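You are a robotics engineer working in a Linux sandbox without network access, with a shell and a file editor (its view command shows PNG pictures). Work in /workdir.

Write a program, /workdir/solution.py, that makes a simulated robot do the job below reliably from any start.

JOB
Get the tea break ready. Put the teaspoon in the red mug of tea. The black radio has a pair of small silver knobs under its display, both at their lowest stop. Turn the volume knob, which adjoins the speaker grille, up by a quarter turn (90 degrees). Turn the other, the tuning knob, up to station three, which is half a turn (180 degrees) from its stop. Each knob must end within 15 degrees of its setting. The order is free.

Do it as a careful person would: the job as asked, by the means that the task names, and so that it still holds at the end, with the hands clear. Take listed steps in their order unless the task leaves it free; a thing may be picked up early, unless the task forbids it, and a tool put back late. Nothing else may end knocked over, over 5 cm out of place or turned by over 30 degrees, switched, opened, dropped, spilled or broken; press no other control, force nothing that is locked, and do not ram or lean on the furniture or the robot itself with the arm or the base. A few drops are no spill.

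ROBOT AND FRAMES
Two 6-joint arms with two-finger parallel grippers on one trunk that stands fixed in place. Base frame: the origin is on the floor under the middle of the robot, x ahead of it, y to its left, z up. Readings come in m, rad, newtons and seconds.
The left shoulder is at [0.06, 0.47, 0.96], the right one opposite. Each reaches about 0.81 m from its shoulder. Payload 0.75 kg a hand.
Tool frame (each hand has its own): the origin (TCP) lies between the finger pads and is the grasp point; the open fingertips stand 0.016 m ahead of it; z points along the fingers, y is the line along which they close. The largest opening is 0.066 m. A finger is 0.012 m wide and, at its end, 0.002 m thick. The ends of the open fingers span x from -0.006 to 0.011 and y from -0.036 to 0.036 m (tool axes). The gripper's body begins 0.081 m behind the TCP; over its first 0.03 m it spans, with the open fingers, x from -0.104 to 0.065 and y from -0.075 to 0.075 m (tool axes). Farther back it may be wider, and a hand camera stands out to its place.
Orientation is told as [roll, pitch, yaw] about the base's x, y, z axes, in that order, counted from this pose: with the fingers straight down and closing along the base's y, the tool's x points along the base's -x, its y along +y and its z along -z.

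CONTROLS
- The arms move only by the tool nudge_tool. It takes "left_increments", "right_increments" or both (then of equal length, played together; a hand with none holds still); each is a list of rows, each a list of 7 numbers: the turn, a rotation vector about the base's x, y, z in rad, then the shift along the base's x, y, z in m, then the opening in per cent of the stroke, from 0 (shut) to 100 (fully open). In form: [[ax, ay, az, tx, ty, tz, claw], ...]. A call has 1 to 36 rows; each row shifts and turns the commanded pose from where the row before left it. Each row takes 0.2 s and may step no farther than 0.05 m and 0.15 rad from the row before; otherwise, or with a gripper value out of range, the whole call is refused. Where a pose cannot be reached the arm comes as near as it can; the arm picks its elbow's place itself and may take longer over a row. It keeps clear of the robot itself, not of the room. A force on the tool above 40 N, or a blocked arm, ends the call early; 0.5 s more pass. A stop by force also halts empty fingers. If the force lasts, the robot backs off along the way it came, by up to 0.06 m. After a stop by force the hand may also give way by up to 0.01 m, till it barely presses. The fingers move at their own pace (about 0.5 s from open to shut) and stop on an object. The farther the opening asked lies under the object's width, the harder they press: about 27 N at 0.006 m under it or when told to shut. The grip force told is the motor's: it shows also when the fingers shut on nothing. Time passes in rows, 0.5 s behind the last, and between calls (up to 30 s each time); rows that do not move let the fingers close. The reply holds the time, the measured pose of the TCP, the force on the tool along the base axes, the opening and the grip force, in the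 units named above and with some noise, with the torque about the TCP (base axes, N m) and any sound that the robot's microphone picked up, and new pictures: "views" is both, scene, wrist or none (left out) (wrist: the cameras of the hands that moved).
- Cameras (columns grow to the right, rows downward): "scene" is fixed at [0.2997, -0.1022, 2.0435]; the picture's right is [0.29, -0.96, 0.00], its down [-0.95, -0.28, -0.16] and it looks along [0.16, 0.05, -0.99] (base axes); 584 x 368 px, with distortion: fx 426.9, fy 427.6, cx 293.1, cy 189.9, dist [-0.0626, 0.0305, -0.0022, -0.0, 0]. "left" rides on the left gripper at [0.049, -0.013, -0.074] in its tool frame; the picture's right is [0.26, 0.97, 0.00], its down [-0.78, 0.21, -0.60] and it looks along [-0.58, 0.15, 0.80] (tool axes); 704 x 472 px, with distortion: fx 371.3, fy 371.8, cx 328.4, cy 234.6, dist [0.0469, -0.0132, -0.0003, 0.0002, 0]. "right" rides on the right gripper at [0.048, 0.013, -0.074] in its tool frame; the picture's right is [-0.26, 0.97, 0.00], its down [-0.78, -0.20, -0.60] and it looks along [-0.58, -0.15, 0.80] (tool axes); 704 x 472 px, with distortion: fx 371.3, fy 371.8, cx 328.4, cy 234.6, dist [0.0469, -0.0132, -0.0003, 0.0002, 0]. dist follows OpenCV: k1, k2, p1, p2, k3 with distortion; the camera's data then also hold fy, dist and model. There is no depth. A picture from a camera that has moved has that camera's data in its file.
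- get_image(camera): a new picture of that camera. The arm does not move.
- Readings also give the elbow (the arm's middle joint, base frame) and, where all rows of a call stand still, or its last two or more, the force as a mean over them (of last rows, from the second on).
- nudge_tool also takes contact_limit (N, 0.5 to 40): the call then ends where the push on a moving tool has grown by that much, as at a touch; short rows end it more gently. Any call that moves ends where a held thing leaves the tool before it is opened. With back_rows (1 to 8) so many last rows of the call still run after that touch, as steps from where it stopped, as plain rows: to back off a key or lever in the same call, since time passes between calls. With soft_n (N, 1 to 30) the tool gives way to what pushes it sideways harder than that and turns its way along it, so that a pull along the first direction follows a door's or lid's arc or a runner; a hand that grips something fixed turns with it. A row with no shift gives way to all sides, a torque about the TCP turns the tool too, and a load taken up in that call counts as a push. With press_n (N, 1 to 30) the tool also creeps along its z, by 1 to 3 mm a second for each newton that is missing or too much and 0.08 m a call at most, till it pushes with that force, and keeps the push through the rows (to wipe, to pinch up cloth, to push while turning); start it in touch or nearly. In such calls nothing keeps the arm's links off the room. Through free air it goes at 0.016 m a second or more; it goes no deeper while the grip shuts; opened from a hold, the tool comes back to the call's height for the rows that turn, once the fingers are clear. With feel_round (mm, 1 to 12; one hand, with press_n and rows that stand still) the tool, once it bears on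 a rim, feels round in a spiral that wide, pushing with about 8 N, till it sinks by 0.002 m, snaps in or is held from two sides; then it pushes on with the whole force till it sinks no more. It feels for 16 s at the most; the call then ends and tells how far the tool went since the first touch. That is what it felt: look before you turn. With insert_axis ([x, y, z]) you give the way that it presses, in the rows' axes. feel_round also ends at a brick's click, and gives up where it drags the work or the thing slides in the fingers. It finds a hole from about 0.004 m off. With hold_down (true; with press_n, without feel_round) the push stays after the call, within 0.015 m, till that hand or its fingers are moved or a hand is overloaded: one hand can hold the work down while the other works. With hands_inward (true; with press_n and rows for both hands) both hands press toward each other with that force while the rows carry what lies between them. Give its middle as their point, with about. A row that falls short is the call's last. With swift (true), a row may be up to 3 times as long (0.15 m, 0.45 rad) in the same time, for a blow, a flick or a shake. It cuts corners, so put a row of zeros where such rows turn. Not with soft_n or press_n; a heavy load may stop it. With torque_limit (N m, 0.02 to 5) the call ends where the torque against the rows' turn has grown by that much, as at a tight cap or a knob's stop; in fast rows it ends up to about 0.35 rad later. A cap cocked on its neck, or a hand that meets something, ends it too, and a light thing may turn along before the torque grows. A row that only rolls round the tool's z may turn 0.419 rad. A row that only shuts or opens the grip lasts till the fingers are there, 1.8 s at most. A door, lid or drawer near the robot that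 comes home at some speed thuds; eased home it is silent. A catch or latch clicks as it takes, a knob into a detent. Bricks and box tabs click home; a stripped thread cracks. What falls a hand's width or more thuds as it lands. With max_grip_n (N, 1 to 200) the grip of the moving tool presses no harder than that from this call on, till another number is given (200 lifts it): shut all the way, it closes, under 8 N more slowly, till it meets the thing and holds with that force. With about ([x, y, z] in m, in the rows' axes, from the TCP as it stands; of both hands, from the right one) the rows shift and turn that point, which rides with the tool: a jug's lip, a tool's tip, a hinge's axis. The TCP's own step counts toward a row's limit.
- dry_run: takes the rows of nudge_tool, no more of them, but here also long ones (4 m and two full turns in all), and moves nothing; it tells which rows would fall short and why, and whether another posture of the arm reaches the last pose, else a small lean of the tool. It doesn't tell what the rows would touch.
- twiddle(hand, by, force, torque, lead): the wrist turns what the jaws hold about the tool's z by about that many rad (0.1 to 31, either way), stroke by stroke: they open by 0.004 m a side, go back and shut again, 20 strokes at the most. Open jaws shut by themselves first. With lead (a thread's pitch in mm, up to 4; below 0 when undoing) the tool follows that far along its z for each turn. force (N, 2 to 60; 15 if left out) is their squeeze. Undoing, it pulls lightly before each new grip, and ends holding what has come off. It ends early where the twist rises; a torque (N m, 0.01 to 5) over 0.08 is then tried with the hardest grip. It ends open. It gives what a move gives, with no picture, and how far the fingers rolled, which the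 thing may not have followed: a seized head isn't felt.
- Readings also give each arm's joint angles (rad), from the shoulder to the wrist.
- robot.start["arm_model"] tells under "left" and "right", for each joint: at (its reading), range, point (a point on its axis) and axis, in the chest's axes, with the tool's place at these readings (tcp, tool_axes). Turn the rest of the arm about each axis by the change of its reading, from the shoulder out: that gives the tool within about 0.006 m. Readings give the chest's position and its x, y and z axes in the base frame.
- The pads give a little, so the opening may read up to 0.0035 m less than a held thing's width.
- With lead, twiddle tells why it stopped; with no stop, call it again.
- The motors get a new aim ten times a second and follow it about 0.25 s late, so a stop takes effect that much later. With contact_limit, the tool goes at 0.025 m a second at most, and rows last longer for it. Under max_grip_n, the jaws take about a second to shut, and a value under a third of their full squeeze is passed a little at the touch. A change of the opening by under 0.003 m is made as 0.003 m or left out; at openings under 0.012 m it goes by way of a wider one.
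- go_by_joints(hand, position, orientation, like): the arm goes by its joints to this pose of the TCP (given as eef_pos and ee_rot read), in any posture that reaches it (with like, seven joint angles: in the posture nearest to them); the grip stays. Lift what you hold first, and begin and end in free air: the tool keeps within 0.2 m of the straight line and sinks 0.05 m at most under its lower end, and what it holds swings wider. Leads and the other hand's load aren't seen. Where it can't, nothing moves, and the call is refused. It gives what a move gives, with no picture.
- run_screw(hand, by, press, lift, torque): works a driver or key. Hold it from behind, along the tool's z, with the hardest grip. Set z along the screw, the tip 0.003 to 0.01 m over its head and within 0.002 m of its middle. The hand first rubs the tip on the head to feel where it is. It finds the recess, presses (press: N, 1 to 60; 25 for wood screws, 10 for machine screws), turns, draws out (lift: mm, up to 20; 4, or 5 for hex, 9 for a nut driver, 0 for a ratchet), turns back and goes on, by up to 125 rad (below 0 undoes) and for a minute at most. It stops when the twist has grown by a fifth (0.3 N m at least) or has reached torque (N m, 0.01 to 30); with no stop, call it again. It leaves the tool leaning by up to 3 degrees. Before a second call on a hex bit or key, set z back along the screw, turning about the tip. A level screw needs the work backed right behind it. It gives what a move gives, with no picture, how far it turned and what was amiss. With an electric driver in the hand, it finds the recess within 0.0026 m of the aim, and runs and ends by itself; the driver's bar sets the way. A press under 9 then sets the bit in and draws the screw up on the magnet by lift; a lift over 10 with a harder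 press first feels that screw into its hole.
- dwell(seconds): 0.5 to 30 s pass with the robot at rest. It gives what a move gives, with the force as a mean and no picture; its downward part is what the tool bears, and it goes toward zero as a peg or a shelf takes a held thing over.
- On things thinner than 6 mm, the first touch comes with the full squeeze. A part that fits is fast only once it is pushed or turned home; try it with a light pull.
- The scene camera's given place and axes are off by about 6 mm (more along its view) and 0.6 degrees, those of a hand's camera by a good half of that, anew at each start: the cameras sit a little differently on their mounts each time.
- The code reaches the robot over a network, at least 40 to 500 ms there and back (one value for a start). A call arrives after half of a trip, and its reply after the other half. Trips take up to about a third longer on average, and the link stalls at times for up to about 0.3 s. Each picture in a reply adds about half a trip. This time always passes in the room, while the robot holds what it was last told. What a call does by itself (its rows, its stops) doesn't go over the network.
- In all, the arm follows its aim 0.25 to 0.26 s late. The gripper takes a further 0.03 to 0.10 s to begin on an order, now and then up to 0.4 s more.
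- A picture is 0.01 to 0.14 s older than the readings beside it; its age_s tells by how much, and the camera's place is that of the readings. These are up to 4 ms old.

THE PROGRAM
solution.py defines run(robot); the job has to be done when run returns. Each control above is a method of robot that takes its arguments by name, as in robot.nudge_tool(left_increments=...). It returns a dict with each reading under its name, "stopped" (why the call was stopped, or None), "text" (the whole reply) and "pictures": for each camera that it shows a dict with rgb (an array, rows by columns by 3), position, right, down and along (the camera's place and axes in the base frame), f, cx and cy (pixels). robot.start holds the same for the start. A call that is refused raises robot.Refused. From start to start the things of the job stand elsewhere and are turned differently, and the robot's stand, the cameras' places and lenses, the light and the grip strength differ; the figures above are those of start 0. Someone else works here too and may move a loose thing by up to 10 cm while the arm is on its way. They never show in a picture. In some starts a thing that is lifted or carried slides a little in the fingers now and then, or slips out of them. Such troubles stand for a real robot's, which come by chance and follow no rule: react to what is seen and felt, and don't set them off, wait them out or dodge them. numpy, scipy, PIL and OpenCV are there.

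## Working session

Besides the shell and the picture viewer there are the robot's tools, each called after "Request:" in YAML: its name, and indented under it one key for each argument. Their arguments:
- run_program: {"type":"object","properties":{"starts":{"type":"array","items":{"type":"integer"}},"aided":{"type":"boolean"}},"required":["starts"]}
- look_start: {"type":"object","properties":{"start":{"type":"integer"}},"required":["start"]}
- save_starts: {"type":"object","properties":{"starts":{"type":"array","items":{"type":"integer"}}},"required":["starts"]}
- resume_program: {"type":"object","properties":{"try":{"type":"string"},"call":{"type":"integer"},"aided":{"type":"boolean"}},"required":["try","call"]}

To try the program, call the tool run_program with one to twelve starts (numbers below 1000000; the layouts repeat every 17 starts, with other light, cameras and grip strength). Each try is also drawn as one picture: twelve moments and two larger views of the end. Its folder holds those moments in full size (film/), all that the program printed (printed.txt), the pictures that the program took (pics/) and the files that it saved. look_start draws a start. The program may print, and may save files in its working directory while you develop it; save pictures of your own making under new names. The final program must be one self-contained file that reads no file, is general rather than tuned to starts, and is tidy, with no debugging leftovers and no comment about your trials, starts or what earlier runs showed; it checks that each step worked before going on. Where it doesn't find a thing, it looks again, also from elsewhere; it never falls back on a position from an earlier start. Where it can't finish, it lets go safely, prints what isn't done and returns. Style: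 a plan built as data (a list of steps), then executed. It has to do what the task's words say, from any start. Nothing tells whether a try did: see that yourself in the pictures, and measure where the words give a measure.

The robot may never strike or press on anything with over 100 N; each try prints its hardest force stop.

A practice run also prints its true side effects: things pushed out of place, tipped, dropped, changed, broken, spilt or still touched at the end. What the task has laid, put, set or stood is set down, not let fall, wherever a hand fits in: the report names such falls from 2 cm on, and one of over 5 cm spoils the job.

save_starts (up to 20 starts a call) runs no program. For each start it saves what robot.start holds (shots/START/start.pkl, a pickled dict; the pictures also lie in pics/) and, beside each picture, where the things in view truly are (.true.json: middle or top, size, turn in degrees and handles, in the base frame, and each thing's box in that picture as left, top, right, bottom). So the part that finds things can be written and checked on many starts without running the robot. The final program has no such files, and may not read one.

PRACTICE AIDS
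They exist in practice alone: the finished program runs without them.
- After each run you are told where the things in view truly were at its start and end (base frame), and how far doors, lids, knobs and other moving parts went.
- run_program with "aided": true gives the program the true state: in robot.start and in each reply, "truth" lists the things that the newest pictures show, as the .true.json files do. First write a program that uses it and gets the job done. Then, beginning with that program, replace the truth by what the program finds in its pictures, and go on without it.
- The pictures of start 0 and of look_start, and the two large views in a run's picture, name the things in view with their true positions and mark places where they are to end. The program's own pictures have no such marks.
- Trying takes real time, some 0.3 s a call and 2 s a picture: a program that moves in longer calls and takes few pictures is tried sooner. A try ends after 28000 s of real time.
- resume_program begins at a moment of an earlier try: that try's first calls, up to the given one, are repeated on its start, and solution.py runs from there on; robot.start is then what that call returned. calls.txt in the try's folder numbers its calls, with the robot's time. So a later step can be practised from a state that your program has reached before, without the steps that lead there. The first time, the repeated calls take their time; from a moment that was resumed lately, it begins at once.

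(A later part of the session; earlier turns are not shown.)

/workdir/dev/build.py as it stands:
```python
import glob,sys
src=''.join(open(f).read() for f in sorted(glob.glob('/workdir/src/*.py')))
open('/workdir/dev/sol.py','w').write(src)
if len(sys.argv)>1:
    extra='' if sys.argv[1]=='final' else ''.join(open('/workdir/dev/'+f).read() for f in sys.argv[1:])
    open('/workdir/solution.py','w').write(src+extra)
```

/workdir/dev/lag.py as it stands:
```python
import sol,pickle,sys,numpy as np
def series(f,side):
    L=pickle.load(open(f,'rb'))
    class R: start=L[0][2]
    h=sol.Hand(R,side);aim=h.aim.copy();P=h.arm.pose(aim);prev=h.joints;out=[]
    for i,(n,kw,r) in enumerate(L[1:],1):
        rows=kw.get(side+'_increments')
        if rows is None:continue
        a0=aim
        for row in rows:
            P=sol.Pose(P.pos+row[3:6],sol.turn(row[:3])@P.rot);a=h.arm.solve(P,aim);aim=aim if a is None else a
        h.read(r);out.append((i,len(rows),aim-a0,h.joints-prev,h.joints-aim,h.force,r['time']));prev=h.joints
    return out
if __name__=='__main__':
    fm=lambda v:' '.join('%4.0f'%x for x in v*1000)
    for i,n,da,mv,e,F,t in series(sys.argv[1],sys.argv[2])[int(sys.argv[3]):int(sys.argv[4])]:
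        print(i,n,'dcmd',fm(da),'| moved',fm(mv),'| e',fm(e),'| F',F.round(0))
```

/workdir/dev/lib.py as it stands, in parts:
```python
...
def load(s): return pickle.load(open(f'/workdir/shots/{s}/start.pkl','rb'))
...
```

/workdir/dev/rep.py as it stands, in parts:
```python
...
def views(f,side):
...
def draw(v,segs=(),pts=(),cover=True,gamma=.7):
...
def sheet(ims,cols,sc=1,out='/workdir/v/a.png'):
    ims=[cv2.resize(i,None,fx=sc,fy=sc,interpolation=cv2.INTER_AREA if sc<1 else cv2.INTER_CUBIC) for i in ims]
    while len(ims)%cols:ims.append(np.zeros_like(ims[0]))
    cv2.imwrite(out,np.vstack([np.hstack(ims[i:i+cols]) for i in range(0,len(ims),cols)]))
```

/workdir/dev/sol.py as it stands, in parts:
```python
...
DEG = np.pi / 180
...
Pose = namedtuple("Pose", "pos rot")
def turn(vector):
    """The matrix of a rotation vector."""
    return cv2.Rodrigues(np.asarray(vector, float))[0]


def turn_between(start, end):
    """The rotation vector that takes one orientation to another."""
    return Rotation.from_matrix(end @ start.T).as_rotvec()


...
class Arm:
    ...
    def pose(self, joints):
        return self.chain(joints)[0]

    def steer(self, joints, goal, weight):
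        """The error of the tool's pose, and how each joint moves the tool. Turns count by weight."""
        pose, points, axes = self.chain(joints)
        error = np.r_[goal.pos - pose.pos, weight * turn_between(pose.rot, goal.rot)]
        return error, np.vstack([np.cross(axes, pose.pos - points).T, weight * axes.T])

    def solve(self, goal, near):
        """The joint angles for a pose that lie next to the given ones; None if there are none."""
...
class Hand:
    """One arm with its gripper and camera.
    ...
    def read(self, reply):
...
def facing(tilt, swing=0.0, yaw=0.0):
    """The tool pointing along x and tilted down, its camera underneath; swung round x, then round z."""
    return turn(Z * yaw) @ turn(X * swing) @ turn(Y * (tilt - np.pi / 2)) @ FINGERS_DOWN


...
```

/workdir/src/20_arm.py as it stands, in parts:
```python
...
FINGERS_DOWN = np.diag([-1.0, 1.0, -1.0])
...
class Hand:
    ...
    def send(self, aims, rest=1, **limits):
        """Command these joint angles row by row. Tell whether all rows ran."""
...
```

```bash
cd /workdir/dev; cat > sv.py <<'E'
from rep import *
import sys,glob
f=glob.glob(f'../runs/{sys.argv[1]}*/log.pkl')[0];side=sys.argv[2];a,b=int(sys.argv[3]),int(sys.argv[4]);cols=int(sys.argv[5]) if len(sys.argv)>5 else 3
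V=[v for v in views(f,side) if a<=v.i<=b]
sheet([draw(v,cover=False) for v in V],cols,2/cols)
E
python3 sv.py 010 right 1 99; python3 lag.py ../runs/010_start0/log.pkl right 0 60
```

```text
1 3 dcmd    0    0    0    0    0    0 | moved   -0    2    2   -0   -4   -0 | e   -0    2    2   -0   -4   -0 | F [ 7. 11. 12.]
2 11 dcmd -518 -574 1012 -210 -1169 -733 | moved -536 -562 1003 -173 -1158 -767 | e  -18   15   -7   37    7  -35 | F [10.  8.  9.]
4 6 dcmd -140   38    4  370   -8 -562 | moved -139   14    5  365    4 -559 | e  -17  -10   -6   32   20  -32 | F [-3.  2.  0.]
6 11 dcmd  297   64  -85 -710  170 1104 | moved  305   58  -63 -730  139 1117 | e   -9  -16   16   12  -11  -19 | F [ -9.  -9. -10.]
8 8 dcmd -230   72 -180  537  171 -827 | moved -233   82 -197  542  193 -824 | e  -12   -6   -1   17   11  -15 | F [-12.  -4. -11.]
10 5 dcmd  105   15  -12 -219   28  444 | moved   97   14  -12 -212   20  434 | e  -20   -7   -2   25    4  -25 | F [-10.  -7.  -8.]
12 11 dcmd -270 -136  200  621 -216 -1105 | moved -270  -98  182  619 -187 -1098 | e  -20   31  -19   23   33  -17 | F [13.  4.  9.]
14 17 dcmd  464  182 -164 -1051  276 1803 | moved  478  137 -130 -1067  237 1806 | e   -6  -14   14    6   -7  -15 | F [-6. -8. -6.]
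16 15 dcmd -350  452 -278  625 -737 -1044 | moved -350  456 -266  644 -729 -1048 | e   -5  -11   26   25    0  -18 | F [-18.  -7.  -5.]
18 10 dcmd   26  265 -295 -321 -109  637 | moved   19  261 -281 -307 -132  614 | e  -13  -14   39   39  -22  -41 | F [-22. -11.  -4.]
19 7 dcmd   -4   68   63 -217 -158  225 | moved    3   70   48 -228 -154  239 | e   -6  -12   25   28  -18  -27 | F [3. 2. 5.]
20 3 dcmd    0    0    0    0    0    0 | moved   -1    1    0    3   -2   -4 | e   -6  -11   25   31  -20  -31 | F [2. 2. 5.]
22 5 dcmd   60   67  -21 -337  -27  338 | moved   56   54    5 -404  -37  409 | e  -11  -24   51  -36  -31   40 | F [4. 2. 5.]
23 3 dcmd   -9    0   25   15  -41  -16 | moved   -4    2   22   17  -39  -21 | e   -5  -22   48  -34  -29   35 | F [-6. -2.  4.]
24 3 dcmd   -1    0  -19    7   11   -4 | moved   -1    3  -20   41   15  -37 | e   -5  -19   47   -0  -26    2 | F [-17. -11.   2.]
26 4 dcmd   12   91 -152   99   73 -108 | moved    9   88 -143   84   69  -94 | e   -9  -22   56  -15  -30   16 | F [-21. -15.   2.]
27 3 dcmd   -7   17  -35   11    3  -13 | moved   -2   18  -30    6   -2  -12 | e   -3  -21   60  -21  -34   18 | F [-24. -12.   2.]
28 3 dcmd   -1    0   -7   13    6   -9 | moved    2    3  -10   12    7   -6 | e    0  -18   57  -21  -34   21 | F [-14.  -6.   3.]
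29 3 dcmd   -2   -0   -6    9   12  -12 | moved   -1    1  -14   32   16  -34 | e    1  -16   50    2  -30   -1 | F [-25. -12.   2.]
30 3 dcmd   -1   -0    6   -4    1    0 | moved   -1    3   -3   -4    6    1 | e    2  -14   40    2  -25   -0 | F [-2.  3.  5.]
32 6 dcmd    0    0   -0   -0    0 -418 | moved   -2   -1   -0   28    3 -435 | e   -0  -14   40   30  -22  -18 | F [-16.  -6.   2.]
33 3 dcmd    7    0  -23   -6   33   -6 | moved   -0    2   -9  -16   24    0 | e   -7  -13   54   20  -31  -11 | F [-20. -11.   0.]
34 3 dcmd    4    0   -9    9   10   -4 | moved    3   -1  -12    0    9    2 | e   -8  -14   50   11  -32   -5 | F [-13.  -8.   1.]
35 3 dcmd    0   -0   15    6   -6   -5 | moved    0    3   -3    7    2  -10 | e   -8  -11   33   12  -24  -11 | F [-7. -3.  4.]
36 3 dcmd    1   -0    2    6   11   -2 | moved   -0   -0    1   13    4  -15 | e   -9  -11   33   20  -30  -23 | F [-11.  -7.   1.]
37 3 dcmd    0    0    0    0    0    0 | moved    0    4   -3    1   10    6 | e   -9   -7   30   21  -20  -17 | F [-1. -0.  4.]
38 10 dcmd   -0    0   -0    0    0  846 | moved   14    1   12  -47   -9  885 | e    5   -6   42  -26  -29   22 | F [-6. -3.  1.]
39 3 dcmd    0    0    0    0    0    0 | moved   -3    0   -1   -1    7    8 | e    2   -6   41  -27  -22   30 | F [3. 5. 2.]
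41 10 dcmd    0   -0    0   -0   -0 -838 | moved   -7   -2    1   30   -5 -862 | e   -5   -7   42    3  -27    5 | F [5. 3. 2.]
42 5 dcmd  -18  -40   33   -5  -51   -7 | moved  -11   -5   28    2  -44  -16 | e    2   28   37   10  -21   -4 | F [24. 18. -5.]
43 4 dcmd   15   -0  -51   16   47   -5 | moved    6   -4  -41   23   44  -16 | e   -8   23   47   17  -23  -14 | F [-0. -1. -7.]
44 3 dcmd  -10    0   25  -21  -25    3 | moved   -1   -1    4    0  -15  -14 | e    2   23   26   38  -13  -32 | F [11. 11. -2.]
45 3 dcmd   -1    0   12   -6   -9   12 | moved   -1   -0   13  -17  -11   16 | e    2   23   28   27  -15  -27 | F [19. 15. -1.]
46 3 dcmd    0    0    0    0    0    0 | moved   -2   -0    0   -3    1   10 | e   -0   22   28   24  -14  -17 | F [15. 12.  1.]
47 10 dcmd   -0    0   -0    0    0  847 | moved    7   -5   17  -57  -15  890 | e    7   17   45  -33  -29   25 | F [15. 12. -0.]
48 3 dcmd    0    0    0    0    0    0 | moved   -0    0   -1   -4    9   13 | e    6   17   44  -36  -20   38 | F [17. 13. -2.]
```

View /workdir/v/a.png

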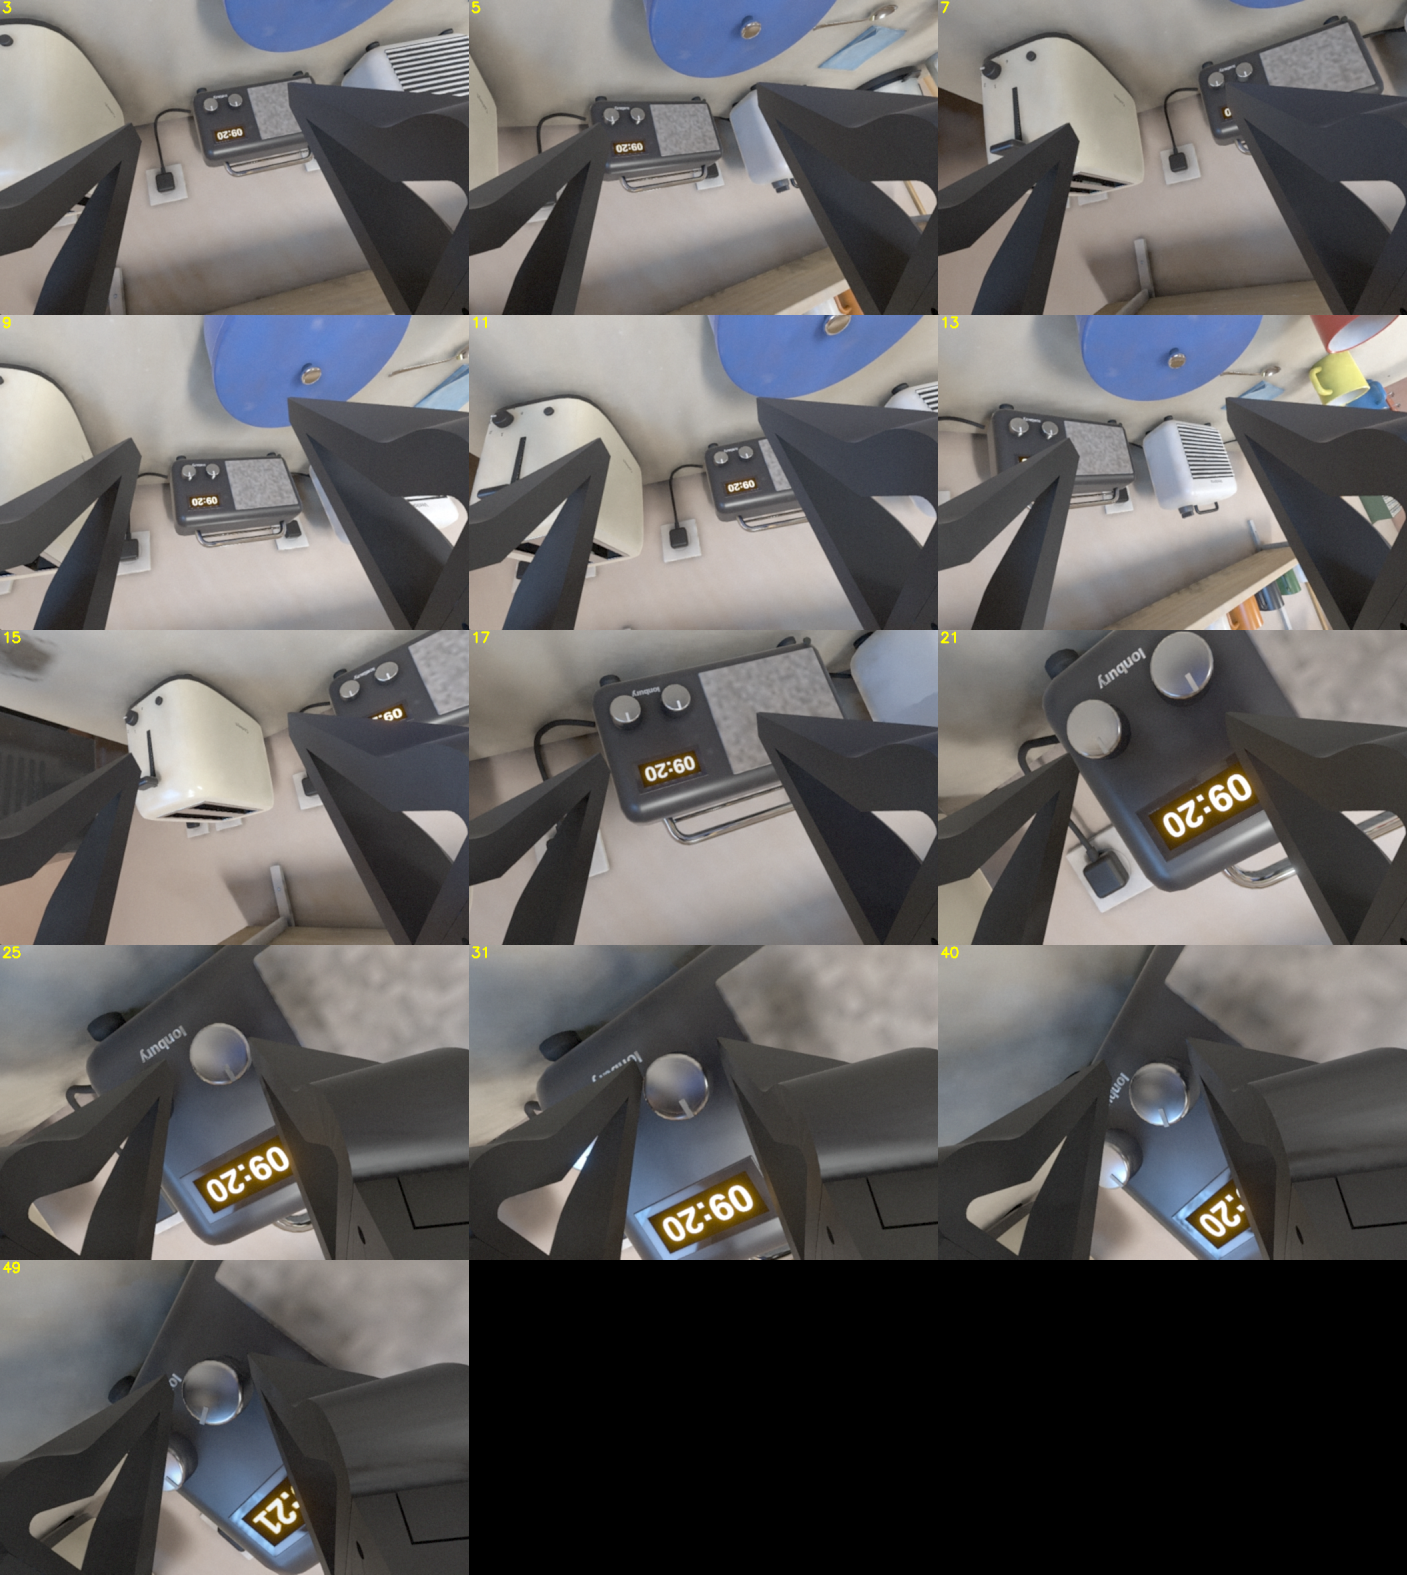

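```bash
cd /workdir/dev; cat > e11.py <<'E'
import sol,pickle,sys,glob,numpy as np
np.set_printoptions(precision=2,suppress=True,linewidth=200)
def series(f,side):
    L=pickle.load(open(f,'rb'))
    class R: start=L[0][2]
    h=sol.Hand(R,side);aim=h.aim.copy();P=h.arm.pose(aim);out=[]
    for i,(n,kw,r) in enumerate(L[1:],1):
        rows=kw.get(side+'_increments')
        if rows is None:continue
        for row in rows:
            P=sol.Pose(P.pos+row[3:6],sol.turn(row[:3])@P.rot);a=h.arm.solve(P,aim);aim=aim if a is None else a
        h.read(r);err,J=h.arm.steer(h.joints,P,1.0)
        tau=J.T@np.r_[h.force,r[side+'_wrist_torque']]
        out.append((i,h.joints-aim,tau,err,h.joints))
    return out
if __name__=='__main__':
  for f in ['../runs/010_start0/log.pkl','../runs/009_start6/log.pkl','../runs/009_start14/log.pkl']:
    S=series(f,'right');E=np.array([s[1] for s in S]);T=np.array([s[2] for s in S])
    if '010' in f:
      for i,e,t,err,q in S[8:]:print(i,'e',' '.join('%4.0f'%x for x in e*1000),'tau',t,'cart',(err[:3]*1000).round(1),np.degrees(err[3:]).round(1))
    print('corr',[round(np.corrcoef(E[:,j],T[:,j])[0,1],2) for j in range(6)],'tau range',T.min(0),T.max(0))
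E
python3 e11.py
```

```text
16 e   -5  -11   26   25    0  -18 tau [ 0.23  1.27  5.18  0.01  3.59 -0.03] cart [4.3 2.1 5. ] [-0.2 -1.1 -0.3]
18 e  -13  -14   39   39  -22  -41 tau [-1.85  1.21  4.78  0.05  3.56  0.02] cart [1.5 4.8 6.2] [ 0.  -0.7 -0.9]
19 e   -6  -12   25   28  -18  -27 tau [ 0.41 -3.04 -2.38 -0.09 -0.72  0.08] cart [1.9 1.4 1.3] [-0.2 -0.3 -0.7]
20 e   -6  -11   25   31  -20  -31 tau [ 0.32 -3.35 -2.54 -0.14 -0.77  0.04] cart [1.7 1.3 1.9] [-0.2 -0.3 -0.8]
22 e  -11  -24   51  -36  -31   40 tau [ 0.25 -3.05 -2.59 -0.24 -0.58  0.05] cart [1.9 6.3 1.1] [-0.3  0.1 -0.3]
23 e   -5  -22   48  -34  -29   35 tau [-0.08 -2.9  -0.81 -0.17  0.34 -0.06] cart [3.4 2.8 1.7] [-0.1  0.  -0.6]
24 e   -5  -19   47   -0  -26    2 tau [-2.37 -2.47  1.42 -0.05  1.59 -0.04] cart [4.  2.1 5.2] [ 0.  -0.7 -0.8]
26 e   -9  -22   56  -15  -30   16 tau [-4.22 -1.84  2.04 -0.16  2.47 -0.03] cart [2.2 5.2 5.2] [ 0.1 -0.4 -0.4]
27 e   -3  -21   60  -21  -34   18 tau [-1.42 -2.22  2.02  0.01  2.22 -0.07] cart [3.8 0.8 7.2] [ 0.3 -0.4 -0.9]
28 e    0  -18   57  -21  -34   21 tau [ 0.21 -2.9  -0.01  0.02  0.65  0.02] cart [ 4.2 -1.5  8.3] [ 0.2 -0.5 -1. ]
29 e    1  -16   50    2  -30   -1 tau [-1.09 -1.96  2.08  0.03  2.11 -0.07] cart [ 4.4 -2.9  7.5] [ 0.1 -0.7 -1.2]
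30 e    2  -14   40    2  -25   -0 tau [ 2.24 -3.58 -2.12 -0.02 -0.68  0.03] cart [ 3.9 -3.2  5.8] [ 0.  -0.5 -1.1]
32 e   -0  -14   40   30  -22  -18 tau [ 0.46 -1.79  0.96  0.09  1.24  0.  ] cart [ 4.4 -2.9  7.2] [-0.4 -1.2 -1.1]
33 e   -7  -13   54   20  -31  -11 tau [-1.84 -0.56  2.43  0.14  2.22  0.05] cart [ 2.9  1.5 13.3] [-0.  -1.4 -1. ]
34 e   -8  -14   50   11  -32   -5 tau [-1.52 -1.12  1.05  0.01  1.38  0.07] cart [ 1.8  2.5 10.1] [ 0.  -1.  -0.9]
35 e   -8  -11   33   12  -24  -11 tau [-0.4  -2.62 -0.62 -0.19  0.65 -0.02] cart [0.6 2.7 5.2] [ 0.  -0.5 -0.7]
36 e   -9  -11   33   20  -30  -23 tau [-1.26 -1.25  0.65 -0.15  0.98 -0.08] cart [0.2 2.3 4.9] [ 0.1 -0.4 -1.1]
37 e   -9   -7   30   21  -20  -17 tau [-0.24 -2.59 -1.47 -0.13 -0.12  0.09] cart [0.3 3.5 7.8] [-0.  -0.9 -0.6]
38 e    5   -6   42  -26  -29   22 tau [-0.14 -1.01  0.09 -0.06  0.21 -0.05] cart [ 3.6 -4.5 10.1] [ 0.5 -0.3 -1. ]
39 e    2   -6   41  -27  -22   30 tau [ 2.28 -0.9  -1.11 -0.   -0.84 -0.06] cart [ 2.7 -1.  10.7] [ 0.3 -0.5 -0.4]
41 e   -5   -7   42    3  -27    5 tau [ 0.74 -1.04 -1.31 -0.03 -0.66  0.07] cart [ 1.7  1.5 11.3] [-0.1 -0.9 -0.6]
42 e    2   28   37   10  -21   -4 tau [ 4.88  4.02 -1.05  0.45 -2.51  0.09] cart [ 3.1 -3.3 36.2] [ 0.9 -2.8 -0.9]
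43 e   -8   23   47   17  -23  -14 tau [-0.2   5.18  3.23  0.35  0.7  -0.04] cart [ 0.6  2.3 38. ] [ 1.3 -3.1 -0.7]
44 e    2   23   26   38  -13  -32 tau [ 4.3   2.32 -0.21  0.35 -1.31 -0.02] cart [ 2.7 -4.5 30. ] [ 0.7 -2.8 -1.2]
45 e    2   23   28   27  -15  -27 tau [ 4.76  1.56 -1.79  0.33 -2.36  0.07] cart [ 2.8 -4.2 29.8] [ 1.  -2.5 -1.2]
46 e   -0   22   28   24  -14  -17 tau [ 3.8  -0.13 -2.31  0.05 -2.16 -0.02] cart [ 2.2 -2.5 29.6] [ 0.7 -2.6 -0.8]
47 e    7   17   45  -33  -29   25 tau [ 4.03  0.66 -1.86  0.11 -2.34 -0.07] cart [ 3.5 -5.8 28.8] [ 1.4 -1.5 -1.1]
48 e    6   17   44  -36  -20   38 tau [ 4.36  1.83 -1.35  0.31 -2.25  0.05] cart [ 3.4 -3.9 29.1] [ 1.  -1.7 -0.5]
corr [np.float64(0.52), np.float64(0.64), np.float64(0.16), np.float64(0.3), np.float64(-0.16), np.float64(-0.23)] tau range [-4.22 -3.58 -5.   -0.24 -2.9  -0.08] [4.88 5.18 5.18 0.61 3.59 0.1 ]
corr [np.float64(0.13), np.float64(0.24), np.float64(0.42), np.float64(-0.29), np.float64(-0.36), np.float64(0.14)] tau range [-3.75 -2.99 -5.81 -0.5  -6.44 -0.09] [4.3  4.46 5.26 0.79 5.72 0.15]
corr [np.float64(0.16), np.float64(-0.27), np.float64(0.58), np.float64(-0.18), np.float64(-0.53), np.float64(0.02)] tau range [-3.22 -3.34 -7.08 -0.45 -6.33 -0.07] [2.78 4.25 7.26 0.49 5.66 0.18]
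```

```bash
cd /workdir/dev; cat > e12.py <<'E'
import sol,pickle,sys,glob,numpy as np
from scipy.optimize import least_squares
np.set_printoptions(precision=1,suppress=True,linewidth=200)
for f in ['../runs/010_start0/log.pkl','../runs/009_start6/log.pkl','../runs/009_start14/log.pkl']:
    L=pickle.load(open(f,'rb'));side='right'
    class R: start=L[0][2]
    h=sol.Hand(R,side);P=h.arm.pose(h.aim);D=[];q0=h.joints
    print('start',np.array(L[0][2]['right_eef_pos'])*1000,np.array(L[0][2]['right_ee_rot'])*1000)
    for i,(n,kw,r) in enumerate(L[1:],1):
        rows=kw.get(side+'_increments')
        if rows is None:continue
        for row in rows: P=sol.Pose(P.pos+row[3:6],sol.turn(row[:3])@P.rot)
        h.read(r);D.append((i,P,h.joints,h.joints-q0));q0=h.joints
    def E(x): return np.array([-np.linalg.solve(*h.arm.steer(q,sol.Pose(P.pos+x[:3],P.rot@sol.turn(x[3:])),1)[::-1]) for i,P,q,d in D])
    W=np.array([1/3,1/20,1/10,1/5,1/5,1/5])*1000
    x=least_squares(lambda x:(E(x)*W).ravel(),np.zeros(6),loss='soft_l1').x
    print(x*1000,'std before',E(0*x).std(0)*1000,'after',E(x).std(0)*1000)
    if '010' in f or '14' in f:
        for (i,P,q,d),e in list(zip(D,E(x)))[:26]:print(i,'moved',' '.join('%5.0f'%x for x in d*1000),' e',' '.join('%4.0f'%x for x in e*1000),q)
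E
python3 e12.py
```

```text
start [ 262.9 -122.8 1191.8] [-8.  5.  2.]
[ -1.4  -1.6   5.1 -16.8  -4.6  -1.6] std before [ 6.9 17.4 18.9 23.5 15.4 22.6] after [ 5.2 18.6 10.3 10.7  5.3 11.5]
1 moved    -0     2     2    -0    -4    -0  e    1   15    2   -5    0   -0 [1.  0.3 0.6 0.  2.2 1. ]
2 moved  -536  -562  1003  -173 -1158  -767  e   -5   24   -1    7    4   -5 [ 0.5 -0.2  1.6 -0.2  1.   0.3]
4 moved  -139    14     5   365     4  -559  e   -2   -6    5    2    2   -5 [ 0.4 -0.2  1.6  0.2  1.  -0.3]
6 moved   305    58   -63  -730   139  1117  e   -1   -2   16   -3   -4    1 [ 0.7 -0.2  1.6 -0.5  1.2  0.8]
8 moved  -233    82  -197   542   193  -824  e    1   -0    9   -6    1    3 [ 0.4 -0.1  1.4  0.   1.3  0. ]
10 moved    97    14   -12  -212    20   434  e  -10    3    2    6    3   -7 [ 0.5 -0.1  1.4 -0.2  1.4  0.4]
12 moved  -270   -98   182   619  -187 -1098  e   -5   30   -3   -1    7   -1 [ 0.3 -0.2  1.6  0.4  1.2 -0.7]
14 moved   478   137  -130 -1067   237  1806  e   -3    2   10    2    3   -3 [ 0.7 -0.   1.4 -0.7  1.4  1.1]
16 moved  -350   456  -266   644  -729 -1048  e    3    1   21  -11   -0   17 [ 0.4  0.4  1.2 -0.   0.7  0.1]
18 moved    19   261  -281  -307  -132   614  e   -6    5   17   14   -1  -16 [ 0.4  0.7  0.9 -0.3  0.6  0.7]
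19 moved     3    70    48  -228  -154   239  e    1    7    1    8    6   -6 [ 0.4  0.8  0.9 -0.5  0.4  1. ]
20 moved    -1     1     0     3    -2    -4  e   -0    8    1   12    4  -10 [ 0.4  0.8  0.9 -0.5  0.4  0.9]
22 moved    56    54     5  -404   -37   409  e   -5   -3   23  -29   -4   34 [ 0.5  0.8  0.9 -0.9  0.4  1.4]
23 moved    -4     2    22    17   -39   -21  e    1   -2   21  -29   -3   32 [ 0.5  0.8  1.  -0.9  0.3  1.3]
24 moved    -1     3   -20    41    15   -37  e    1    2   19    6    1   -2 [ 0.5  0.8  0.9 -0.9  0.3  1.3]
26 moved     9    88  -143    84    69   -94  e   -3    3   19   -9   -0   11 [ 0.5  0.9  0.8 -0.8  0.4  1.2]
27 moved    -2    18   -30     6    -2   -12  e    3    5   21  -14   -4   12 [ 0.5  0.9  0.8 -0.8  0.4  1.2]
28 moved     2     3   -10    12     7    -6  e    6    9   17  -15   -3   16 [ 0.5  0.9  0.8 -0.8  0.4  1.2]
29 moved    -1     1   -14    32    16   -34  e    7   10   10    7    1   -6 [ 0.5  0.9  0.7 -0.8  0.4  1.2]
30 moved    -1     3    -3    -4     6     1  e    8   13    1    7    5   -5 [ 0.5  0.9  0.7 -0.8  0.4  1.2]
32 moved    -2    -1    -0    28     3  -435  e    7   11    7   10    3    3 [ 0.5  0.9  0.7 -0.7  0.4  0.7]
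33 moved    -0     2    -9   -16    24     0  e    0   14   18    3   -5    5 [ 0.5  0.9  0.7 -0.7  0.5  0.7]
34 moved     3    -1   -12     0     9     2  e   -1   13   15   -7   -6   12 [ 0.5  0.9  0.7 -0.7  0.5  0.7]
35 moved     0     3    -3     7     2   -10  e   -1   15   -1   -7    1    8 [ 0.5  0.9  0.7 -0.7  0.5  0.7]
36 moved    -0    -0     1    13     4   -15  e   -2   15   -1    1   -5   -5 [ 0.5  0.9  0.7 -0.7  0.5  0.7]
37 moved     0     4    -3     1    10     6  e   -2   19   -5    3    5    1 [ 0.5  1.   0.7 -0.7  0.5  0.7]
start [ 276.8 -221.  1192.2] [-7.  7.  0.]
[ -1.7  -1.8   1.8 -12.7  -3.9  -0.5] std before [ 3.8 23.4 25.8 15.1 14.7 19.9] after [ 3.  20.4 12.   6.7  6.1  7.9]
start [ 300.3 -189.  1192.4] [-5.  5.  0.]
[ -2.2  -2.9   2.9 -13.5  -1.2  -0.5] std before [ 3.3 25.9 22.9  7.9 14.3 10.4] after [ 3.  22.2 13.   5.3  6.9  5.8]
1 moved  -117  -240   592  -519  -712  -183  e    7   36  -13    1    7   -5 [ 0.7 -0.1  1.5 -0.5  1.4  0.7]
3 moved  -109   685  -653    31   -72   -61  e    5  -10   39   -6  -15    9 [ 0.6  0.6  0.8 -0.5  1.3  0.6]
4 moved    -2    17   -70     6    38   -27  e    2   -7   34   -0  -21    5 [ 0.6  0.6  0.8 -0.5  1.3  0.6]
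5 moved     1    -2     0    -8    11     4  e   -2   37   14   -1   -9   -2 [ 0.6  0.6  0.8 -0.5  1.4  0.6]
6 moved     1     1    -3     5    -5    -6  e   -2   38   10   -7   -3    2 [ 0.6  0.6  0.8 -0.5  1.3  0.6]
8 moved  -390  -236   356   783  -271  -807  e    5   43   -4   -6    3    8 [ 0.2  0.4  1.1  0.3  1.1 -0.2]
9 moved    -0   -24    46    -6   -34     7  e   -3   44   -6    4    4   -4 [ 0.2  0.4  1.2  0.3  1.  -0.2]
10 moved     2    -1     4     1    -3    -1  e   -4   45   -6    8    3   -9 [ 0.2  0.4  1.2  0.3  1.  -0.2]
12 moved   194   237  -433  -427   245   461  e   -1    3    5   -3    0    2 [ 0.4  0.6  0.7 -0.1  1.3  0.2]
13 moved    -3    14   -18    18    13   -23  e    6    6    1  -10    0    7 [ 0.4  0.6  0.7 -0.1  1.3  0.2]
14 moved    -6    -1    -2     2     9    -1  e    3   52  -24    1   11   -6 [ 0.4  0.6  0.7 -0.1  1.3  0.2]
15 moved     4    -3    16    -5   -12    10  e   -1   52  -15    0    7   -1 [ 0.4  0.6  0.7 -0.1  1.3  0.2]
16 moved    -2    -6    -8     8     7   -12  e    3   47    2   -1    3    1 [ 0.4  0.6  0.7 -0.1  1.3  0.2]
17 moved    -0     0    -1   -10   -18     9  e   -4    2   10    4   -6   -5 [ 0.4  0.6  0.7 -0.1  1.3  0.2]
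18 moved     2    16   -20     8    37    -6  e   -3   11   -9    1    8   -1 [ 0.4  0.6  0.7 -0.1  1.3  0.2]
20 moved   102   185  -184  -325   -16    67  e   -2    1    7   -1   -3   -0 [ 0.5  0.8  0.5 -0.4  1.3  0.3]
21 moved    -3    24   -33    20    20   -23  e    4    3   13   -1   -7    4 [ 0.5  0.8  0.5 -0.4  1.3  0.3]
22 moved    -1     8   -25   -10    12     1  e    2    9    2    5   -1   -7 [ 0.5  0.8  0.5 -0.4  1.3  0.3]
23 moved     0   -11    22     3   -12     3  e   -2   45    0   -3   -1   -4 [ 0.5  0.8  0.5 -0.4  1.3  0.3]
25 moved  -121  -272   576   356  -591    57  e    5   50  -11  -11   12    8 [ 0.4  0.6  1.1 -0.1  0.7  0.3]
26 moved    -1   -44    84    -3   -53    11  e    4   45   -0   -2   -1    2 [ 0.4  0.5  1.1 -0.1  0.7  0.3]
28 moved    80   190  -290  -452   241    53  e   -1    4    9    4   -2   -4 [ 0.5  0.7  0.8 -0.5  0.9  0.4]
29 moved     1     2     1     1    -5    -9  e    0    2   11   -9    1    5 [ 0.5  0.7  0.8 -0.5  0.9  0.4]
30 moved    -1     9   -15    12    19    -4  e    5    9   -2   -2    8    1 [ 0.5  0.7  0.8 -0.5  0.9  0.4]
31 moved    -2    -3    21    -9   -27     8  e    4   59  -15    5    6   -4 [ 0.5  0.7  0.9 -0.5  0.9  0.4]
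32 moved     2    -6   -18     2    17    -7  e   -1   58  -10   -3    2    1 [ 0.5  0.7  0.8 -0.5  0.9  0.4]
```

```bash
cd /workdir/dev; cat > x6.py <<'E'
@logged
def run(robot):
    H=Hand(robot,'right')
    def sync(goal):
        q=H.arm.solve(goal,H.joints);like=np.zeros(7);like[H.arm.used]=q
        r=robot.go_by_joints(hand='right',position=[float(x) for x in goal.pos],orientation=[float(x) for x in Rotation.from_matrix(goal.rot@FINGERS_DOWN).as_euler('xyz')],like=[float(x) for x in like])
        H.read(r);H.aim=q;print('sync',r['time'],((H.joints-q)*1000).round(),q);return r
    r=sync(Pose(np.array([0.44,-0.29,1.16]),facing(48*DEG,0,25*DEG)));print(r['text'][:900])
    def to(q,n=1,rest=1,tag=''):
        b=H.joints;H.send(list(np.linspace(H.aim,q,n+1)[1:]),rest=rest)
        print(tag,'mv',' '.join('%4.0f'%x for x in (H.joints-b)*1000),'| e',' '.join('%4.0f'%x for x in (H.joints-H.aim)*1000))
    q=H.arm.solve(Pose(np.array([0.70,-0.2,1.07]),facing(33*DEG,10*DEG)),H.joints);print(q)
    to(q,14,tag='far');to(q,tag='still');to(q,rest=8,tag='still')
    I=np.eye(6)
    for j,st,seq in((5,.42,(1,-1,-1,1)),(3,.01,(1,1,1,-1,-1,-1,-1,-1,1,1)),(4,.005,(1,1,1,-1,-1,-1,-1,-1,1,1)),(0,.004,(1,1,1,-1,-1,-1,-1,-1,1,1)),(2,.008,(1,1,1,-1,-1,-1,-1,-1,1,1)),(1,.012,(-1,-1,-1,-1,-1,1,1,1,1,1))):
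        for s in seq: to(H.aim+s*st*I[j],5 if j==5 else 1,tag='j%d %+d'%(j,s*st*1000))
E
python3 build.py dbg.py x6.py
```

```text
(no output)
```

Request:
run_program:
  starts: [0]
  aided: true

```text
start 0: the program ran to its end; ended at 64 s after 58 calls; force stops 0; side effects: none; picture: runs/011_start0/film.png
truly, at the start (base frame, m): teaspoon middle [0.545, 0.14, 0.917], turned 120.0 degrees; red mug middle [0.368, 0.077, 0.958], turned 111.0 degrees; site radio volume knob middle [0.771, -0.202, 0.966], turned to 0.0 degrees (shut 0.0, open 270.0); site radio tuning knob middle [0.771, -0.249, 0.966], turned to 0.0 degrees (shut 0.0, open 270.0); blue mug middle [0.438, 0.586, 0.958], turned -130.0 degrees; lid middle [0.51, -0.15, 0.998], turned -90.0 degrees; yellow mug middle [0.456, 0.303, 0.958], turned -70.0 degrees; biscuit tin middle [0.51, -0.15, 0.952], turned -90.0 degrees; milk mug middle [0.59, 0.581, 0.965], turned -90.0 degrees; bread slice middle [0.41, -0.39, 0.917]; kettle switch middle [0.633, 0.513, 0.948], turned to 0.0 degrees (shut 0.0, open 14.0); kettle lid middle [0.731, 0.565, 1.125], turned to -0.0 degrees (shut 0.0, open 82.0)
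truly, at the end (base frame, m): teaspoon middle [0.545, 0.14, 0.917], turned 120.0 degrees; red mug middle [0.368, 0.077, 0.958], turned 111.0 degrees; site radio volume knob middle [0.771, -0.202, 0.966], turned to 0.0 degrees (shut 0.0, open 270.0); site radio tuning knob middle [0.771, -0.249, 0.966], turned to 0.0 degrees (shut 0.0, open 270.0); site radio middle [0.822, -0.15, 1.006], turned -90.0 degrees; lid middle [0.51, -0.15, 0.998], turned -90.0 degrees; biscuit tin middle [0.51, -0.15, 0.952], turned -90.0 degrees; site radio cord middle [0.873, -0.348, 0.95]; site radio plug middle [0.918, -0.37, 1.06], turned -90.0 degrees; toaster lever middle [0.691, -0.5, 1.036], slid to -0.0 (shut 0.0, open 0.076); toaster middle [0.722, -0.5, 1.005], turned -90.0 degrees; fan heater plug middle [0.918, 0.005, 1.06], turned -90.0 degrees; blue mug middle [0.438, 0.586, 0.958], turned -130.0 degrees; yellow mug middle [0.456, 0.303, 0.958], turned -70.0 degrees; fan heater cord middle [0.89, 0.045, 0.949]; fan heater heat dial middle [0.79, 0.105, 1.144], turned to 0.0 degrees (shut 0.0, open 120.0)
truly, parts that move: site radio volume knob turns from 0 (shut) to 270 (open) degrees: 0 at the start, 0 to 0 on the way, 0 at the end; site radio tuning knob turns from 0 (shut) to 270 (open) degrees: 0 at the start, 0 to 0 on the way, 0 at the end; kettle switch turns from 0 (shut) to 14 (open) degrees: 0 at the start, 0 to 0 on the way, 0 at the end; kettle lid turns from 0 (shut) to 82 (open) degrees: -0 at the start, -0 to -0 on the way, -0 at the end; toaster browning dial turns from 0 (shut) to 250 (open) degrees: 100 at the start, 100 to 100 on the way, 100 at the end; toaster lever slides from 0 (shut) to 76 (open) mm: -0 at the start, -0 to -0 on the way, -0 at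 the end; fan heater heat dial turns from 0 (shut) to 120 (open) degrees: 0 at the start, 0 to 0 on the way, 0 at the end
 5   -0
j4 -5 mv   -0   -1    3    9   -5   -5 | e   -1   19   12   10    5   -5
j4 -5 mv    0    1   -3  -14   -6    9 | e   -0   20    9   -4    4    4
j4 +5 mv    0    0   -0    2   -0    0 | e   -0   20    9   -2   -2    4
j4 +5 mv   -0    0    7    2    3   -1 | e   -0   21   15   -0   -4    3
j0 +4 mv    3    1   -6   -4    6    1 | e   -1   22    9   -4    2    4
j0 +4 mv    2   -1    2    9    1   -5 | e   -4   21   12    5    3   -1
j0 +4 mv    6   -0    0   -5    1   -0 | e   -2   20   12   -0    4   -1
j0 -4 mv    0   -0    0   -0   -0    0 | e    2   20   12   -0    4   -0
j0 -4 mv   -4    0   -1    6   -1   -3 | e    3   20   11    6    2   -3
j0 -4 mv   -2    0    1  -12   -2    7 | e    5   20   11   -6    0    4
j0 -4 mv   -5   -1    0    2    1   -0 | e    4   20   12   -3    1    4
j0 -4 mv   -6   -1    2    5   -4   -7 | e    2   19   13    2   -2   -3
j0 +4 mv    1    1    5   -7   -2    7 | e   -1   20   19   -5   -4    3
j0 +4 mv    5    0    1   -6   -1    7 | e   -0   21   19  -10   -6   10
j2 +8 mv    0    1    0   11    2   -7 | e    0   22   12    1   -4    3
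j2 +8 mv   -0   -1   10   -5   -2    3 | e   -0   21   14   -4   -6    6
j2 +8 mv    1    1   -2    0   14   -1 | e    1   22    3   -3    9    5
j2 -8 mv   -1   -1   -1   15   -6  -13 | e   -0   21   10   11    2   -8
j2 -8 mv    0    1   -3   -9    0    3 | e    0   21   15    2    2   -5
j2 -8 mv   -0   -2   -7   -1   -3    1 | e   -0   19   16    1   -1   -4
j2 -8 mv    1   -0   -7   -3   -1    4 | e    1   19   17   -1   -2    1
j2 -8 mv   -0    2   -9    2    3   -0 | e    0   21   16    1    1    0
j2 +8 mv   -1   -0    3    4   -2   -4 | e   -0   21   10    4   -0   -4
j2 +8 mv    0    0    1    2   -1    1 | e    0   21    3    6   -1   -3
j1 -12 mv   -0    0   -1    2    4   -5 | e   -0   34    2    8    3   -7
j1 -12 mv    0   -1    1   -4   -0    4 | e   -0   44    3    4    3   -4
j1 -12 mv    0   -2    1   -3    1    2 | e    0   54    4    1    4   -2
j1 -12 mv   -0  -17    2    3    2   -1 | e    0   49    6    5    6   -3
j1 -12 mv   -1   -7    2   -5   -2    1 | e   -0   54    7   -0    4   -2
j1 +12 mv    1   -1    2   -3   -1    3 | e    0   41    9   -3    3    2
j1 +12 mv   -0    0   -1   -2   -5    5 | e    0   29    8   -5   -1    7
j1 +12 mv    0    2    1    6    0   -6 | e    0   19    8    1   -1    0
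j1 +12 mv   -0   -1    3   -3   -3    2 | e   -0    6   11   -2   -4    3
j1 +12 mv    0   14   -1    3    7   -2 | e    0    7   10    0    2    0
```

```bash
cd /workdir; head -42 runs/011_start0/printed.txt
```

```text
sync 2.1 [-0. 29. -0.  5.  6.  1.] [ 0.445 -0.229  1.657 -0.007  0.982  0.01 ]
time: 2.1
left_eef_pos: [0.3014, 0.4698, 1.1884]
left_ee_rot: [0.003, 0.007, 0.002]
left_contact_force: [-2.8, 1.5, -3.9]
left_wrist_torque: [-0.08, -0.23, -0.05]
left_grip_width: 0.066
left_grip_force: 0.0
left_joint angles: [0.003, -0.297, 0.0, 1.44, -0.003, 2.005, 0.002]
left_elbow: [0.029, 0.4699, 1.2638]
right_eef_pos: [0.444, -0.2874, 1.147]
right_ee_rot: [0.007, -0.698, 0.431]
right_contact_force: [12.1, 6.0, 6.6]
right_wrist_torque: [-0.17, 0.28, 0.0]
right_grip_width: 0.066
right_grip_force: 0.1
right_joint angles: [0.445, -0.201, 0.0, 1.656, -0.003, 0.986, 0.012]
right_elbow: [0.0588, -0.4711, 1.2659]
chest position: [0.0, -0.0, 0.9602]
chest axes: [[1.0, 0.0, 0.0], [0.0, 1.0, 0.0], [0.0, 0.0, 1.0]]
[ 0.488  0.685  0.812 -0.481  0.734  0.785]
far mv   43  898 -837 -471 -247  770 | e   -1   13    8    8    6   -4
still mv    0    0   -2    0    1   -1 | e   -1   14    6    8    7   -5
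still mv   -0    3   -7    2    2   -2 | e   -1   17   -1   10    9   -7
j5 +420 mv    1   -0   17  -14  -13  433 | e   -0   17   16   -4   -4    6
j5 -420 mv    0    0   -1    7    1 -423 | e    0   17   14    3   -3    3
j5 -420 mv    1    1   -8   -4    9 -411 | e    1   18    6   -1    6   11
j5 +420 mv   -1    0   -3   12   -1  398 | e    0   18    3   11    4  -11
j3 +10 mv   -0   -2    9   -0   -9    5 | e   -0   17   12    1   -4   -6
j3 +10 mv   -1    1   -3   15    2   -4 | e   -1   18   10    6   -3   -9
j3 +10 mv    1    0    0    9   -0    4 | e   -1   18   10    4   -3   -6
j3 -10 mv    0    1   -4    0    6   -3 | e   -1   19    6   15    3   -8
j3 -10 mv   -0   -0    2  -15   -7    2 | e   -1   19    7   10   -4   -6
j3 -10 mv    0   -1    1  -19   10    7 | e   -1   18    8    1    6    1
j3 -10 mv    0    1   -1   -8   -3    4 | e   -0   19    7    3    3    4
j3 -10 mv   -0    1  -10   -4   11   -5 | e   -1   19   -3    9   14   -1
j3 +10 mv    0    0   -1    9   -4   -2 | e   -0   19   -4    8   10   -3
j3 +10 mv   -0   -1    9   -2   -9    8 | e   -1   19    5   -4    1    5
j4 +5 mv    0    1   10    0   -0    4 | e   -0   20   15   -4   -5    9
j4 +5 mv    0   -1   -1    2    8   -2 | e    0   19   14   -2   -2    7
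j4 +5 mv   -1   -0   -0    5    4   -6 | e   -1   19   13    3   -3    1
j4 -5 mv   -0    0   -1    1    1   -1 | e   -1   19   12    4    3    0
```

```bash
cd /workdir/dev; python3 - <<'E'
s=open('x6.py').read()
a=s.index("    r=sync(");
s=s[:a]+'''    r=sync(Pose(np.array([0.44,-0.29,1.16]),facing(48*DEG,0,25*DEG)))
    q=H.arm.solve(Pose(np.array([0.70,-0.2,1.07]),facing(33*DEG,10*DEG)),H.joints)
    H.send(list(np.linspace(H.aim,q,15)[1:]));C=H.arm.pose(q)
    def show(r,tag):
        H.read(r);told=np.array(r['right_joint angles'])[H.arm.used]
        print(tag,r['time'],((H.pose.pos-C.pos)*1000).round(1),(turn_between(C.rot,H.pose.rot)*1000).round(),((told-q)*1000).round(),H.force)
    for i in range(6): show(robot.nudge_tool(right_increments=[[0]*6+[100]]),'zero')
    for i in range(3): show(robot.dwell(seconds=2),'dwell')
    for i in range(8): show(robot.nudge_tool(right_increments=[[0,0,0,0,1e-4*(-1)**i,0,100]]),'tiny')
    for i in range(8): show(robot.nudge_tool(right_increments=[[0,0,0,0,.002,0,100],[0,0,0,0,-.002,0,100]]),'wig')
    for i in range(4): show(robot.nudge_tool(right_increments=[[0]*6+[50+10*(i%2)]]),'claw')
'''
open('x7.py','w').write(s)
E
python3 build.py dbg.py x7.py
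```

```text
(no output)
```

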